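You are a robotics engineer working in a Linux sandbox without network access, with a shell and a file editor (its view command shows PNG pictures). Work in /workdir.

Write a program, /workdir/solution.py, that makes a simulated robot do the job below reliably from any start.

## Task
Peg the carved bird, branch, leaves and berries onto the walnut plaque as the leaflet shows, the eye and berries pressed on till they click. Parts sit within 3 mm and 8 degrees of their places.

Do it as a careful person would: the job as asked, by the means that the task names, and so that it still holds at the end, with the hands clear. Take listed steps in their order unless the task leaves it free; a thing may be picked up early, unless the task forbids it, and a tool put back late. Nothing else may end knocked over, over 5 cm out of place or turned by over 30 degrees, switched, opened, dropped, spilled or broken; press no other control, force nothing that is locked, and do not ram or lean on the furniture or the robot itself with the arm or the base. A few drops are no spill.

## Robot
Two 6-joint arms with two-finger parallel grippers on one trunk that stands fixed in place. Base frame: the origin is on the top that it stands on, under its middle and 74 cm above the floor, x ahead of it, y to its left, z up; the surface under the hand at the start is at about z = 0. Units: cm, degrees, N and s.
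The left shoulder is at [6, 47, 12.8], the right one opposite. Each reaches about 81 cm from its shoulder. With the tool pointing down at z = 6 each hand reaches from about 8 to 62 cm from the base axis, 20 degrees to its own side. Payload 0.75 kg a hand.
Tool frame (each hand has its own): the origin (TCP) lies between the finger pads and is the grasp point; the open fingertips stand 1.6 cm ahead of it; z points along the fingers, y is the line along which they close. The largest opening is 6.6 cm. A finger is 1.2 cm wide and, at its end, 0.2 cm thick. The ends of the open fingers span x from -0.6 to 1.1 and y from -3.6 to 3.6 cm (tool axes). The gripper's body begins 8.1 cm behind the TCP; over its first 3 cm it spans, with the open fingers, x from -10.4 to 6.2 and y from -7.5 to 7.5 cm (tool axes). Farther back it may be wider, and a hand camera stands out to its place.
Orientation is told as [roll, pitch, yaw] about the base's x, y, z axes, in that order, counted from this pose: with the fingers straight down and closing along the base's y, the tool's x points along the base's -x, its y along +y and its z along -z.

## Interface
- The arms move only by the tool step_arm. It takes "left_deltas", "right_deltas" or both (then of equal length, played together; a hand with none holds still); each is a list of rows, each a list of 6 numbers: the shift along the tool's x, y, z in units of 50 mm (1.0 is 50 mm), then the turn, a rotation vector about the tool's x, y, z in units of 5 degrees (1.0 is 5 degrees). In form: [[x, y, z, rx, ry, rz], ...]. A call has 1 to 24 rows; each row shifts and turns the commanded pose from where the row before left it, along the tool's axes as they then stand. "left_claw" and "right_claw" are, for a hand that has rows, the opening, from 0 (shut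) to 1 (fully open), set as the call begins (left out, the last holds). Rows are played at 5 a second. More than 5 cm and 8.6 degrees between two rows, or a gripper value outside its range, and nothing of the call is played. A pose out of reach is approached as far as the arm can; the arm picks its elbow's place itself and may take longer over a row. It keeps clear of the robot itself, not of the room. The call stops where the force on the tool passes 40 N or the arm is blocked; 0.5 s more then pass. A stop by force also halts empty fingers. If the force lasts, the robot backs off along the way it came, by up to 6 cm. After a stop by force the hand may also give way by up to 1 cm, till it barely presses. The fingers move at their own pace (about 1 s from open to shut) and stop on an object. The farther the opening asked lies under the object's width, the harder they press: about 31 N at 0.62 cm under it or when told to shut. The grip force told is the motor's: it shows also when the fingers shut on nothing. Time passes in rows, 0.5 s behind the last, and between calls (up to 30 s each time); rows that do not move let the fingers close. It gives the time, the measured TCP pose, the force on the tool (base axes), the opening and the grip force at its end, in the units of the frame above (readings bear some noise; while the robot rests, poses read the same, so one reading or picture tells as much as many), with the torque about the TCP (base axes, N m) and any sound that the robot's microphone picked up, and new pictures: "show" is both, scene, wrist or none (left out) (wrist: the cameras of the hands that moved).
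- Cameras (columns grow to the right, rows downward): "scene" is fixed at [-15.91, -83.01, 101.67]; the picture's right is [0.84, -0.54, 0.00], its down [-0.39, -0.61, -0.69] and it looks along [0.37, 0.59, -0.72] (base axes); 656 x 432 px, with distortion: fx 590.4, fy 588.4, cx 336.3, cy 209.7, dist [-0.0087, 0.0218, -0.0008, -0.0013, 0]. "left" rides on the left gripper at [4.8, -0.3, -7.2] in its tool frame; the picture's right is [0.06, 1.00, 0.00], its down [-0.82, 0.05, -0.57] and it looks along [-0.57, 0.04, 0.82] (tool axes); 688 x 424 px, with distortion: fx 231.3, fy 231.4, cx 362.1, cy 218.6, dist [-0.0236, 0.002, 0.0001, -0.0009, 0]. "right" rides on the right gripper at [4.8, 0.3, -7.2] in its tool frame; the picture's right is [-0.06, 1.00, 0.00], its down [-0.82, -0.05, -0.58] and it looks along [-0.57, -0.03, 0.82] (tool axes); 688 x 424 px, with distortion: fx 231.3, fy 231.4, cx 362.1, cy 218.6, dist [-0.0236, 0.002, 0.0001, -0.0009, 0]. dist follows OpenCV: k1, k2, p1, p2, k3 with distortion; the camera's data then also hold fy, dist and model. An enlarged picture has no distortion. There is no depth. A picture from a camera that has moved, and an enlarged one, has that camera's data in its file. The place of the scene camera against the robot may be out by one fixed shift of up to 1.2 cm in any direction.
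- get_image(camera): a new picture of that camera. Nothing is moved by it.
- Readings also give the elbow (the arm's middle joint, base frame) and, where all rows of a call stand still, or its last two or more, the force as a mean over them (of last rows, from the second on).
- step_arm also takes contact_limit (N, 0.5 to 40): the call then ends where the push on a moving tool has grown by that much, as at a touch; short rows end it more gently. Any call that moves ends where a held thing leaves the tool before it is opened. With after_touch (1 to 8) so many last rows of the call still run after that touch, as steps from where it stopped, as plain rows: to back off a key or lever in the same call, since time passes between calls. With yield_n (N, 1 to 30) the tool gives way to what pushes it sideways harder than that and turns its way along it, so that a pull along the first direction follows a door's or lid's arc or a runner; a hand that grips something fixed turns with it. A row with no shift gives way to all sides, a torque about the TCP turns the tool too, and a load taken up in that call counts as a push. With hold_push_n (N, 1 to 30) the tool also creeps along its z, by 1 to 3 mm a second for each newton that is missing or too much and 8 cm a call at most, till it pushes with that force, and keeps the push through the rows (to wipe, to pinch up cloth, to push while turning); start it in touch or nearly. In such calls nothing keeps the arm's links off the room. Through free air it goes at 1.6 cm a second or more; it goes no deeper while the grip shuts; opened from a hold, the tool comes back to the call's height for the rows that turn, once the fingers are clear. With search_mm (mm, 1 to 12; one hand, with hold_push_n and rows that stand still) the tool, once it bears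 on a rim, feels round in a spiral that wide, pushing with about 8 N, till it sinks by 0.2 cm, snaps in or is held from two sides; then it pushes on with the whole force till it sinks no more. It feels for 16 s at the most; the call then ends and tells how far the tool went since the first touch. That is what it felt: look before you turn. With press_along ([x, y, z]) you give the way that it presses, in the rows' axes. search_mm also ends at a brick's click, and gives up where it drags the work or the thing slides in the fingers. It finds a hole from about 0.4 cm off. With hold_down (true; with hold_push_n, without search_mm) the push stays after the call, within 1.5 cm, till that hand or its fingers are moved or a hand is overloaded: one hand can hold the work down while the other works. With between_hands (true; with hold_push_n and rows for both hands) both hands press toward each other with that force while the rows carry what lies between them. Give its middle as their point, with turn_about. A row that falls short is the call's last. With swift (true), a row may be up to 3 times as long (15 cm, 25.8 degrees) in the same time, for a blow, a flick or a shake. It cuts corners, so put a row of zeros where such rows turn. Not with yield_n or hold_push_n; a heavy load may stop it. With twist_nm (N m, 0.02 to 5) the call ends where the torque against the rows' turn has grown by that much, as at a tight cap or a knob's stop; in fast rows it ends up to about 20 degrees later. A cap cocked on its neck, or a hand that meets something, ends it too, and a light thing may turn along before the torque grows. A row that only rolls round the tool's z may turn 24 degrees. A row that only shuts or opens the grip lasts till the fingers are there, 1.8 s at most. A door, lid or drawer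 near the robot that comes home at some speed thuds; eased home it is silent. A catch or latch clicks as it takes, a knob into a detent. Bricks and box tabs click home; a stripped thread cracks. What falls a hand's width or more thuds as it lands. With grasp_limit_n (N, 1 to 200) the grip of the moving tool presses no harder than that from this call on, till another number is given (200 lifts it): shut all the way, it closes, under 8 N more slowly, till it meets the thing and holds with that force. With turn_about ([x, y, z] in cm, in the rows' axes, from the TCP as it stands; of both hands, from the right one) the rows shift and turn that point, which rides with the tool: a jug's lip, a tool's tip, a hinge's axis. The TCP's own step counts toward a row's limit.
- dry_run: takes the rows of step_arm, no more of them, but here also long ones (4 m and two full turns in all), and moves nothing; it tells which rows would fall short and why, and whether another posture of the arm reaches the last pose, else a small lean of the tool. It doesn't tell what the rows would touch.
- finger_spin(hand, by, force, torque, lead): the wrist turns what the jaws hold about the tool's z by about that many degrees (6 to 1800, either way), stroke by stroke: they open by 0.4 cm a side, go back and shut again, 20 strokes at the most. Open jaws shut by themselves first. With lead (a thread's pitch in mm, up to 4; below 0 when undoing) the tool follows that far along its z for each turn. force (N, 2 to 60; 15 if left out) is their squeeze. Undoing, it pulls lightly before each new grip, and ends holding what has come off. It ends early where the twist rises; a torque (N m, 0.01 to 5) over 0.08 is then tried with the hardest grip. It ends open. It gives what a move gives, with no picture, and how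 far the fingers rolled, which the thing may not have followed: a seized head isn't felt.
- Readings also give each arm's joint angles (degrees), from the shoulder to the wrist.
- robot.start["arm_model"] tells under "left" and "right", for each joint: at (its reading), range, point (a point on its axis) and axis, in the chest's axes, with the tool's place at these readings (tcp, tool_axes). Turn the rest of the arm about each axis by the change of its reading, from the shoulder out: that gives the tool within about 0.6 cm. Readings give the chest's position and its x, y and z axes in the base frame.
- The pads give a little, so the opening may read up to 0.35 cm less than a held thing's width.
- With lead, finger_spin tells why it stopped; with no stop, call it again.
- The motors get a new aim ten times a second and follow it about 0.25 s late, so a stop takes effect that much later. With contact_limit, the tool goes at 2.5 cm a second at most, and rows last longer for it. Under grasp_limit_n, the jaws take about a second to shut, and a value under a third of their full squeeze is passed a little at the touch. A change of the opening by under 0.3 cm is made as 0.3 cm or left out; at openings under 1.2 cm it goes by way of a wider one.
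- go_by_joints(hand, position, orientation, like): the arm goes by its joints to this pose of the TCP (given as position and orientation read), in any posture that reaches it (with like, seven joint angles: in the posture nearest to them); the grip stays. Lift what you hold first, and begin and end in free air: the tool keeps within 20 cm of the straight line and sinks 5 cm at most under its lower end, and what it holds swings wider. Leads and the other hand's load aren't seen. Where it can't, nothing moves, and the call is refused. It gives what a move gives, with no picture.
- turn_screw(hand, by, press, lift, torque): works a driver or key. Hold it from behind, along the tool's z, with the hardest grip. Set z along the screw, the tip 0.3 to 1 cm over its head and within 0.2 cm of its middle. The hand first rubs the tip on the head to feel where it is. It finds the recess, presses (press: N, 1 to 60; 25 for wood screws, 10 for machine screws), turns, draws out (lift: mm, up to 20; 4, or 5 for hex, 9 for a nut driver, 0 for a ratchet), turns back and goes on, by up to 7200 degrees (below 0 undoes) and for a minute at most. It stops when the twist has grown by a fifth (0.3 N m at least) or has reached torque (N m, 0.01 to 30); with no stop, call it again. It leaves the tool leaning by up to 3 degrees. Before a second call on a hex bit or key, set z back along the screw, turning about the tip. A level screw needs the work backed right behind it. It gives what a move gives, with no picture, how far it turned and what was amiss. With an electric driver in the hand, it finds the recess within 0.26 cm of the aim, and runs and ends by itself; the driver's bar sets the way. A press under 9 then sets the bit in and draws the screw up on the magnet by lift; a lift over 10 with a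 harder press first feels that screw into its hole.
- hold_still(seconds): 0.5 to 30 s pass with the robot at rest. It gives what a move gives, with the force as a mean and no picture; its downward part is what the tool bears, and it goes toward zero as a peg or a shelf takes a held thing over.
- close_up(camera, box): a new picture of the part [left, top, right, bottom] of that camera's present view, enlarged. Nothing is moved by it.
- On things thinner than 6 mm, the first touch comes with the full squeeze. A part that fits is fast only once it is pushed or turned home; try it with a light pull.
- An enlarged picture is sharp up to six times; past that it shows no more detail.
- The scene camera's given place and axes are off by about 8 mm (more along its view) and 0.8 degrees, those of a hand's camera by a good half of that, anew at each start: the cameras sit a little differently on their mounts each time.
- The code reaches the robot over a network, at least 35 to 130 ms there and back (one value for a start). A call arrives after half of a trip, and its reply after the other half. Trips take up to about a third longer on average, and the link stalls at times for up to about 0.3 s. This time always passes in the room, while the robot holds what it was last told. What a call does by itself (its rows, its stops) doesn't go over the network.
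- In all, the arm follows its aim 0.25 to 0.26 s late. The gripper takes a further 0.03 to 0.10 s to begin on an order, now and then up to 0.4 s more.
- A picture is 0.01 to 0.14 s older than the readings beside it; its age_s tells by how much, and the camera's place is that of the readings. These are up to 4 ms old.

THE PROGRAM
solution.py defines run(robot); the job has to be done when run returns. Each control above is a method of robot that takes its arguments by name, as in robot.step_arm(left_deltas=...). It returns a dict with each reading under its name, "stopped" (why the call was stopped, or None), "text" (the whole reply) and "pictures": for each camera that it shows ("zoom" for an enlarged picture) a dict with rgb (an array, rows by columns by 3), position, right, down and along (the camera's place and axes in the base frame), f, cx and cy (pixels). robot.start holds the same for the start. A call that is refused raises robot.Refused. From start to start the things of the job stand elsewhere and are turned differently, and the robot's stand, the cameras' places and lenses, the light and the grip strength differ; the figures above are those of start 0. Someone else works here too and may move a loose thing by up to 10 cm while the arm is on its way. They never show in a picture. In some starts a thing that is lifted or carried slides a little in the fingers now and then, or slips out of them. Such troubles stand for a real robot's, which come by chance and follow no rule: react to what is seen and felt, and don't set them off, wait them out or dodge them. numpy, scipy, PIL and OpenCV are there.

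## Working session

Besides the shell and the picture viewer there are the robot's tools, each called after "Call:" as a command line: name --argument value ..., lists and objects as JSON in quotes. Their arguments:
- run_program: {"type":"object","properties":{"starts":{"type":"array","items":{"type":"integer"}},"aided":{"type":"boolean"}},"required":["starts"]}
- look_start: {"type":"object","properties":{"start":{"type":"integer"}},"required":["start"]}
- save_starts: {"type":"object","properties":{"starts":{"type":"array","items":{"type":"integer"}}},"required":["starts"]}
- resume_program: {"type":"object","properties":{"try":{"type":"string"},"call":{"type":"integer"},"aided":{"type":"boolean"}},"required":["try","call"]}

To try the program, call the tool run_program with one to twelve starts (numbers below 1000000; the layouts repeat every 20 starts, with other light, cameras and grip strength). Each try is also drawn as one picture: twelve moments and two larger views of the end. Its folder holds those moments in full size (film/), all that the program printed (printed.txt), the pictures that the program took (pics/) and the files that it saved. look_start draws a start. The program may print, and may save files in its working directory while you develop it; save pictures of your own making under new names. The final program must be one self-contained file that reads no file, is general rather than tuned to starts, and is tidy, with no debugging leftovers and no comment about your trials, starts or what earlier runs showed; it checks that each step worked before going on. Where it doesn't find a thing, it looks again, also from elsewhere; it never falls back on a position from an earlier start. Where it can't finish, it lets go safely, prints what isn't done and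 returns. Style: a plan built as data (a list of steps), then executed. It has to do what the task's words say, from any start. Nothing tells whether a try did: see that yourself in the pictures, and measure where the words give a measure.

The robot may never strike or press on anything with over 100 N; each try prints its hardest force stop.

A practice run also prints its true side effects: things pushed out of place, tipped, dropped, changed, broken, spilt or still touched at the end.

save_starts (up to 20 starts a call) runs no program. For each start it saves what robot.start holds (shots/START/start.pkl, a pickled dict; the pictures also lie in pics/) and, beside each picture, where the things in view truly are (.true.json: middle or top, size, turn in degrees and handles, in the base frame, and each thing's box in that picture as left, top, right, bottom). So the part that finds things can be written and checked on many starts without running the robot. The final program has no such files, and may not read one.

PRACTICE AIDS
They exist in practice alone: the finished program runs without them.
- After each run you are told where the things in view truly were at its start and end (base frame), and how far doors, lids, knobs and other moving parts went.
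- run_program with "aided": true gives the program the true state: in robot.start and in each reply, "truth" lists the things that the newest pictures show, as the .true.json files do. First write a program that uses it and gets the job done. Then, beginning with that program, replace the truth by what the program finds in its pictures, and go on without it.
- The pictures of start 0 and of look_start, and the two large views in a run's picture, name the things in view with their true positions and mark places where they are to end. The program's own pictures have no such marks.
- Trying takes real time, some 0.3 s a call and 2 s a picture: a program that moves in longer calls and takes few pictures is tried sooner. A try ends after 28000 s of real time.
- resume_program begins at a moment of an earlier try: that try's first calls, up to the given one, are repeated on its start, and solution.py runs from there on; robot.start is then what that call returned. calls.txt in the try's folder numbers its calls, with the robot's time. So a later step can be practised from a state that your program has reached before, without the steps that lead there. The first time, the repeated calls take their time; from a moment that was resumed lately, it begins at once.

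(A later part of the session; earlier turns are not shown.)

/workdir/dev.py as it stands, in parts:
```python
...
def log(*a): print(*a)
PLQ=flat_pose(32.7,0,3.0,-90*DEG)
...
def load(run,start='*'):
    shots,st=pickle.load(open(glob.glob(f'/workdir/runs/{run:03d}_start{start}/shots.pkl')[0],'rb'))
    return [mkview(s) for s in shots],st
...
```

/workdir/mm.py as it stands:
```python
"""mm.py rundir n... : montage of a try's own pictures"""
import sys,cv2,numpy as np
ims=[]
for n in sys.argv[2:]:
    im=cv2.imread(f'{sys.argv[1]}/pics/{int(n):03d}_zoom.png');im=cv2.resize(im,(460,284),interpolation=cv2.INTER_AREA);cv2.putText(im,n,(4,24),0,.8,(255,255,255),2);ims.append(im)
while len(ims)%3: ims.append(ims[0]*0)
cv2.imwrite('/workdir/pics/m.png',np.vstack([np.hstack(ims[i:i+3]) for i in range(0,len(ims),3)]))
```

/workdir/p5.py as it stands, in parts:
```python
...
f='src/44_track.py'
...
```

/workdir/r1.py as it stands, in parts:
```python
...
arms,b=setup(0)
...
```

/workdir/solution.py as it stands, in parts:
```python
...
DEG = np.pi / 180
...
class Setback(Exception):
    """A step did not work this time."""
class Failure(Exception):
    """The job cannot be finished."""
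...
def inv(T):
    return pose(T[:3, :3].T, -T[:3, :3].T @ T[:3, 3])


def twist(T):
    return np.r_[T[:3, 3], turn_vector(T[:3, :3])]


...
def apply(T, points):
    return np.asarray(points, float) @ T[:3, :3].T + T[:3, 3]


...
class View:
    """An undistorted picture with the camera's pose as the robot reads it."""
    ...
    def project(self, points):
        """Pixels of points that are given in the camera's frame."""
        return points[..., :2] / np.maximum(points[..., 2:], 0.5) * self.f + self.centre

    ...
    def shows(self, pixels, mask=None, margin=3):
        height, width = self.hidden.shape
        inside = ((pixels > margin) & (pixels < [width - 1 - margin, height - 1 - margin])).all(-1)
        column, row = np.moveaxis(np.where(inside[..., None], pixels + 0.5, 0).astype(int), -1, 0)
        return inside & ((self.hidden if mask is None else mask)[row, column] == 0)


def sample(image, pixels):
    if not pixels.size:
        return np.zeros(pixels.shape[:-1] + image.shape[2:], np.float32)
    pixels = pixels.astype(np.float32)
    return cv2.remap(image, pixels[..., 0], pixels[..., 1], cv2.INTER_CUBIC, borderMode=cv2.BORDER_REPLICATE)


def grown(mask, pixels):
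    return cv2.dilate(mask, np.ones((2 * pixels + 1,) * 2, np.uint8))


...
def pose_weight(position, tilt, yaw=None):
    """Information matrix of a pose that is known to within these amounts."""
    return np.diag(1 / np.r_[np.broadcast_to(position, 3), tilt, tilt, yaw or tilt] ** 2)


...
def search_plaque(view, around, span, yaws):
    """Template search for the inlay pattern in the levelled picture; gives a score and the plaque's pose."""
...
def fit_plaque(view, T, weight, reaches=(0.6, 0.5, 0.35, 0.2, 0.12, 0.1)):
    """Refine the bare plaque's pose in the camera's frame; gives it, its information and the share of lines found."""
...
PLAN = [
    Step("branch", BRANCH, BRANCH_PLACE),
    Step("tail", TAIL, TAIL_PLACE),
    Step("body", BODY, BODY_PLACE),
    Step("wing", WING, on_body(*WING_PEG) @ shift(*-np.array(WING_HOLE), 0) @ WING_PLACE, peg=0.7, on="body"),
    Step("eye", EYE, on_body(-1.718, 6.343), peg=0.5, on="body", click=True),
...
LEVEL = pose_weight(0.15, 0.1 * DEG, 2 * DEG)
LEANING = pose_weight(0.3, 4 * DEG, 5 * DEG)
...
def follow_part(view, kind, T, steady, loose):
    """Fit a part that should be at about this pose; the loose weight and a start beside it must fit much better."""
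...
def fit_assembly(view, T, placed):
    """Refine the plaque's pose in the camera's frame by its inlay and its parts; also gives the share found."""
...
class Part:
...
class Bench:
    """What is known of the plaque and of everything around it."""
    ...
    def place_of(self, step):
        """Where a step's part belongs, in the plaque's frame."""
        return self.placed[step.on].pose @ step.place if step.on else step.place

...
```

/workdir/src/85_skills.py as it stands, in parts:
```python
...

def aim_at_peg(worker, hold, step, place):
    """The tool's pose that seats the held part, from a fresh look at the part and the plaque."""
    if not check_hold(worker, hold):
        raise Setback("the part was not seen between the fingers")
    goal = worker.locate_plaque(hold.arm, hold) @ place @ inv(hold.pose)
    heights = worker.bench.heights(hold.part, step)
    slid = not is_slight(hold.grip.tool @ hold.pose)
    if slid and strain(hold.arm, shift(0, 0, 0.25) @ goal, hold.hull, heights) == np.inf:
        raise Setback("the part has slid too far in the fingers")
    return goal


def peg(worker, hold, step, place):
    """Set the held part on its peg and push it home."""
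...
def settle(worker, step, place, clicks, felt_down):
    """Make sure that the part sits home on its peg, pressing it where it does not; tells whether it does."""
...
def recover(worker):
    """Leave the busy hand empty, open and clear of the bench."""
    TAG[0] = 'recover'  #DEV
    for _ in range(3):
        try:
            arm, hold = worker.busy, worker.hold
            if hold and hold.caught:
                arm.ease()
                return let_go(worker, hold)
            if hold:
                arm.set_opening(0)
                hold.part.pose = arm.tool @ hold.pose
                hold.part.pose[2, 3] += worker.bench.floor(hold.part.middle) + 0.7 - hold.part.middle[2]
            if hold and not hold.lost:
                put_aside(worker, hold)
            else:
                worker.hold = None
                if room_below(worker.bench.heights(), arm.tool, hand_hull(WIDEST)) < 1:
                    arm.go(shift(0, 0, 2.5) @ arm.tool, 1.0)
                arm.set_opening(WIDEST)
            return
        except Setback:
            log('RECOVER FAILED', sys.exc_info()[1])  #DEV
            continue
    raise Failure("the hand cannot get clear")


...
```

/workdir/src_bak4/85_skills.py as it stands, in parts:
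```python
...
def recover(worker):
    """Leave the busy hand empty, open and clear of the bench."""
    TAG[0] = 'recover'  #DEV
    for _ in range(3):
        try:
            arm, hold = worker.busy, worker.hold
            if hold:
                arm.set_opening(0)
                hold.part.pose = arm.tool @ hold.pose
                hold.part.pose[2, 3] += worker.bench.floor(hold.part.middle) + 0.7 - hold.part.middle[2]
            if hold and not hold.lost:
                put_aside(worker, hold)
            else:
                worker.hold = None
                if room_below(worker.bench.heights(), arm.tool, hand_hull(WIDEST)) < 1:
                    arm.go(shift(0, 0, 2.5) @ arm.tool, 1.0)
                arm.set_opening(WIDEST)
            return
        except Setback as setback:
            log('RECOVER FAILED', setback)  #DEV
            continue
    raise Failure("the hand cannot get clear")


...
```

```bash
cd /workdir && cat > last.py <<'E'
import sys,glob,cv2,numpy as np
ims=[]
for d in sys.argv[1:]:
    fs=sorted(glob.glob(d+'/pics/*_zoom.png'),key=lambda f:int(f.split('/')[-1].split('_')[0]))
    im=cv2.imread(fs[-2]);h,w=im.shape[:2]
    im=cv2.resize(im,(466,287),interpolation=cv2.INTER_AREA);cv2.putText(im,d.split('start')[1],(4,24),0,.8,(255,255,255),2);ims.append(im)
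while len(ims)%3: ims.append(ims[0]*0)
cv2.imwrite('/workdir/pics/m.png',np.vstack([np.hstack(ims[i:i+3]) for i in range(0,len(ims),3)]))
E
python last.py runs/045_start*; cp pics/m.png pics/ends45.png; python mm.py runs/045_start88 804 805 807 823 824 826 827 836 837; cp pics/m.png pics/end88.png; cat runs/045_start88/pics/804_zoom.json | head -c 700; ls runs/045_start88/pics | grep -c true
```

```text
{"position": [33.32, -0.9, 23.55], "right": [0.9626, -0.2604, -0.0749], "down": [-0.2023, -0.8742, 0.4415], "along": [-0.1805, -0.4098, -0.8941], "f": 251.6, "cx": 344.7, "cy": 255.3, "age_s": 0.039}0
```

View /workdir/pics/ends45.png

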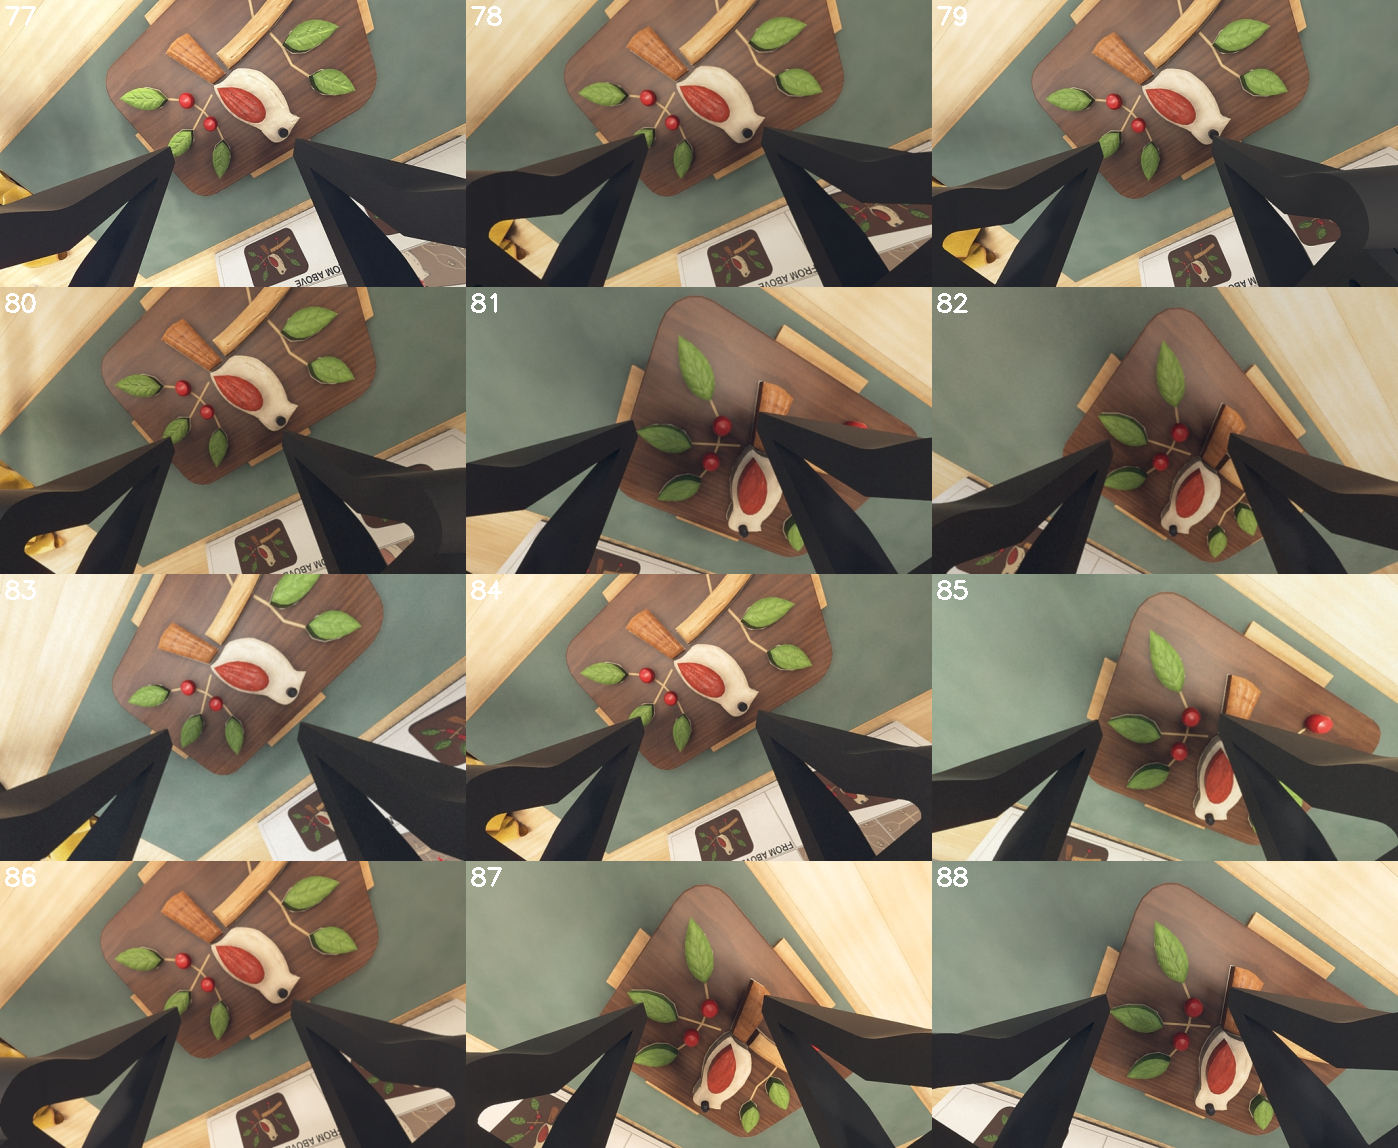

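View /workdir/pics/end88.png

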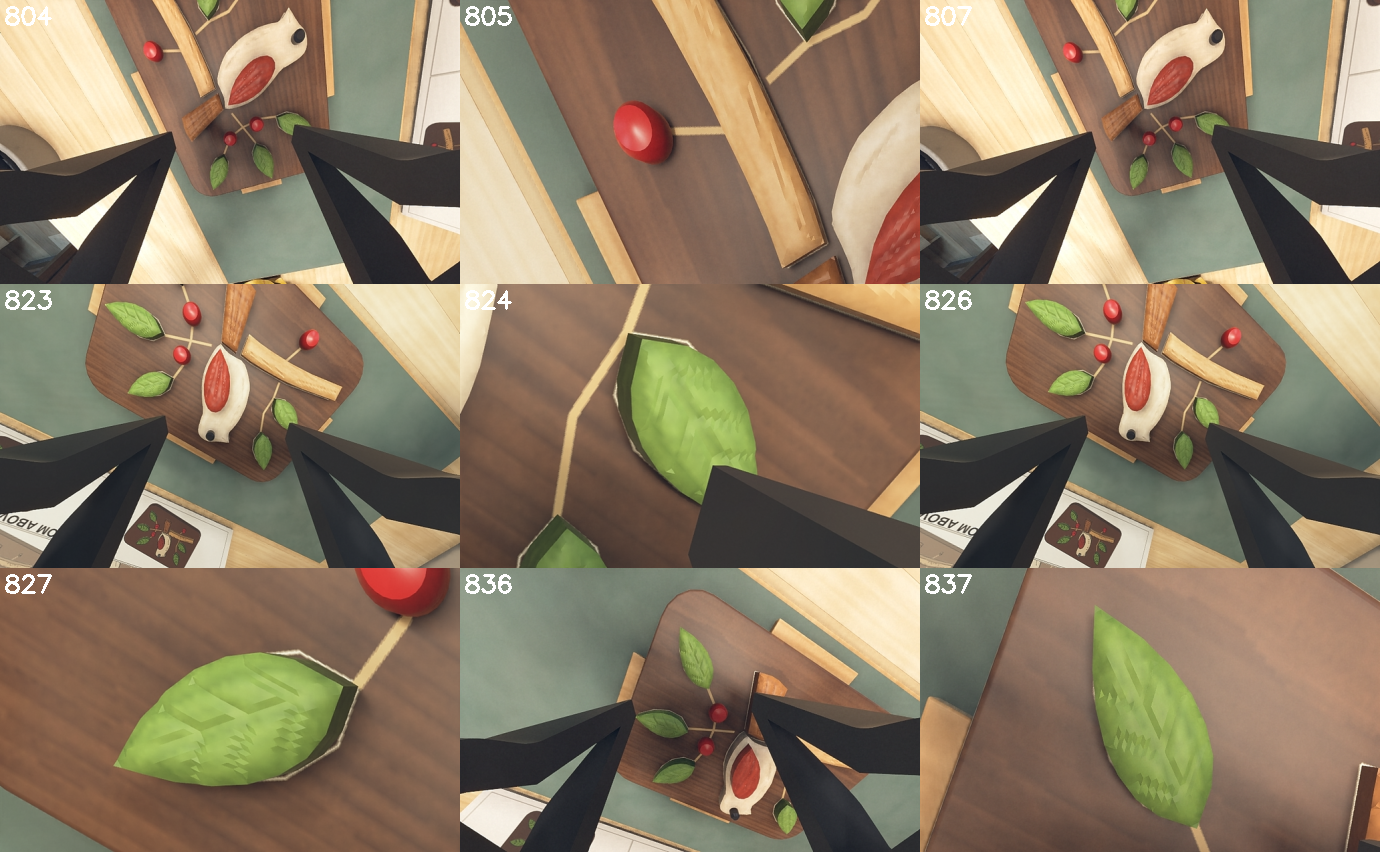

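```bash
cd /workdir && cat > meas.py <<'E'
"""meas.py rundir picture... : each part's offset from its place, from a try's own picture"""
from dev import *
import json
def mark(*a): pass
for n in sys.argv[2:]:
    p=json.load(open(f'{sys.argv[1]}/pics/{int(n):03d}_zoom.json'));p['rgb']=cv2.imread(f'{sys.argv[1]}/pics/{int(n):03d}_zoom.png')[...,::-1]
    v=View(p);v.camera=v.read;b=Bench(PLQ)
    for s in PLAN: b.placed[s.name]=Part(s.kind,b.place_of(s))
    v.hidden=(v.rgb.max(2)<70).astype(np.uint8);v.hidden=grown(cv2.morphologyEx(v.hidden,cv2.MORPH_OPEN,np.ones((25,25))),4)
    _,rough=search_plaque(v,PLQ[:2,3],18,np.radians(np.arange(-102,-77,2)))
    T,_,sh0=fit_plaque(v,inv(v.camera)@rough,pose_weight(2,6*DEG));T,sh=fit_assembly(v,T,b.placed)
    px=v.project(apply(T,np.array([[17,y,-1.8] for y in range(-8,9)]+[[-17,y,-1.8] for y in range(-8,9)],float)));t=sample(v.tones,px)[v.shows(px)];v.mat=np.median(t,0)
    print(n,'plaque share',round(sh,2))
    for s in PLAN:
        due=T@b.place_of(s);seen,sc=follow_part(v,s.kind,due,LEVEL,LEANING);e=twist(inv(due)@seen)
        if sc>.4: print('  ',s.name,round(sc,2),np.round(e[:3]*10,1),'mm',round(e[5]/DEG,1),'deg')
E
python meas.py runs/045_start88 823 826
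python - <<'E'
p='/workdir/src/85_skills.py';s=open(p).read()
old1="""        except Setback:
            log('SETBACK', sys.exc_info()[1])  #DEV
            recover(worker)
    raise Failure("there were too many setbacks")"""
new1="""        except Setback as setback:
            log('SETBACK', setback)  #DEV
            print(f"Setback with the {step.name}: {setback}.")
            recover(worker)
    raise Failure("there were too many setbacks")"""
old2="""        except Setback:
            log('SETBACK', sys.exc_info()[1])  #DEV
            recover(worker)
    raise Failure("the finished plaque could not be checked")"""
new2="""        except Setback as setback:
            log('SETBACK', setback)  #DEV
            print(f"Setback while checking the plaque: {setback}.")
            recover(worker)
    raise Failure("the finished plaque could not be checked")"""
old3="""    peg(worker, hold, step, place)
    return settle(worker, step, place, clicks, True)
"""
new3="""    peg(worker, hold, step, place)
    if not settle(worker, step, place, clicks, True):
        raise Setback("the part does not sit home on its peg")
    return True
"""
for a,b in((old1,new1),(old3,new3)):
    assert s.count(a)==1;s=s.replace(a,b)
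if old2 in s: s=s.replace(old2,new2)
else:
    q='/workdir/src/90_run.py';t=open(q).read();assert t.count(old2)==1;open(q,'w').write(t.replace(old2,new2))
open(p,'w').write(s)
E
python tidy.py && diff final_v2.py solution.py
```

```text
823 plaque share 0.89
   branch 0.82 [0.3 0.  0.3] mm -0.1 deg
   tail 0.99 [ 0.3 -1.5 -1.4] mm -0.5 deg
   body 0.86 [-0.3 -0.  -0.7] mm -0.6 deg
   wing 1.0 [-0.2  0.1 -1.8] mm -1.2 deg
   eye 0.89 [ 0.2  1.  -2.7] mm 0.2 deg
   leaf 1 0.84 [-1.2  0.   1.9] mm -1.3 deg
   leaf 2 0.88 [-0.7 -0.4  1.5] mm -0.5 deg
   leaf 3 0.82 [-0.4  0.1  2. ] mm 0.6 deg
   leaf 4 0.88 [-0.5  0.1  1. ] mm 0.1 deg
   berry 1 0.93 [-1.1 -1.7 -3.9] mm 0.4 deg
   berry 2 0.98 [ 1.4  0.  -4.9] mm -0.2 deg
   berry 3 0.98 [ 1.6 -0.9 -5.2] mm -0.2 deg
826 plaque share 0.91
   branch 0.85 [ 0.2 -0.1 -0.1] mm -0.1 deg
   tail 0.93 [-0.9 -0.4 -2.5] mm -0.3 deg
   body 0.86 [-0.3 -0.1 -0.7] mm -0.6 deg
   wing 1.0 [-0.2  0.  -1.8] mm -1.1 deg
   eye 0.88 [ 0.1  1.  -2.7] mm 0.3 deg
   leaf 1 0.83 [-1.1  0.   1.7] mm -1.3 deg
   leaf 2 0.88 [-0.7 -0.4  1.3] mm -0.6 deg
   leaf 3 0.82 [-0.5  0.2  2.3] mm 0.6 deg
   leaf 4 0.89 [-0.5  0.2  1.2] mm 0.0 deg
   berry 1 0.95 [-1.  -1.6 -3.6] mm 0.4 deg
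   berry 2 0.99 [ 1.6  0.  -5.3] mm -0.4 deg
   berry 3 0.94 [ 1.6 -0.9 -5.1] mm -0.1 deg
undefined set()
unused set()
unused attrs set()
2117 lines
2037c2037,2039
<     return settle(worker, step, place, clicks, True)
---
>     if not settle(worker, step, place, clicks, True):
>         raise Setback("the part does not sit home on its peg")
>     return True
2047c2049,2050
<         except Setback:
---
>         except Setback as setback:
>             print(f"Setback with the {step.name}: {setback}.")
2077c2080,2081
<         except Setback:
---
>         except Setback as setback:
>             print(f"Setback while checking the plaque: {setback}.")
```

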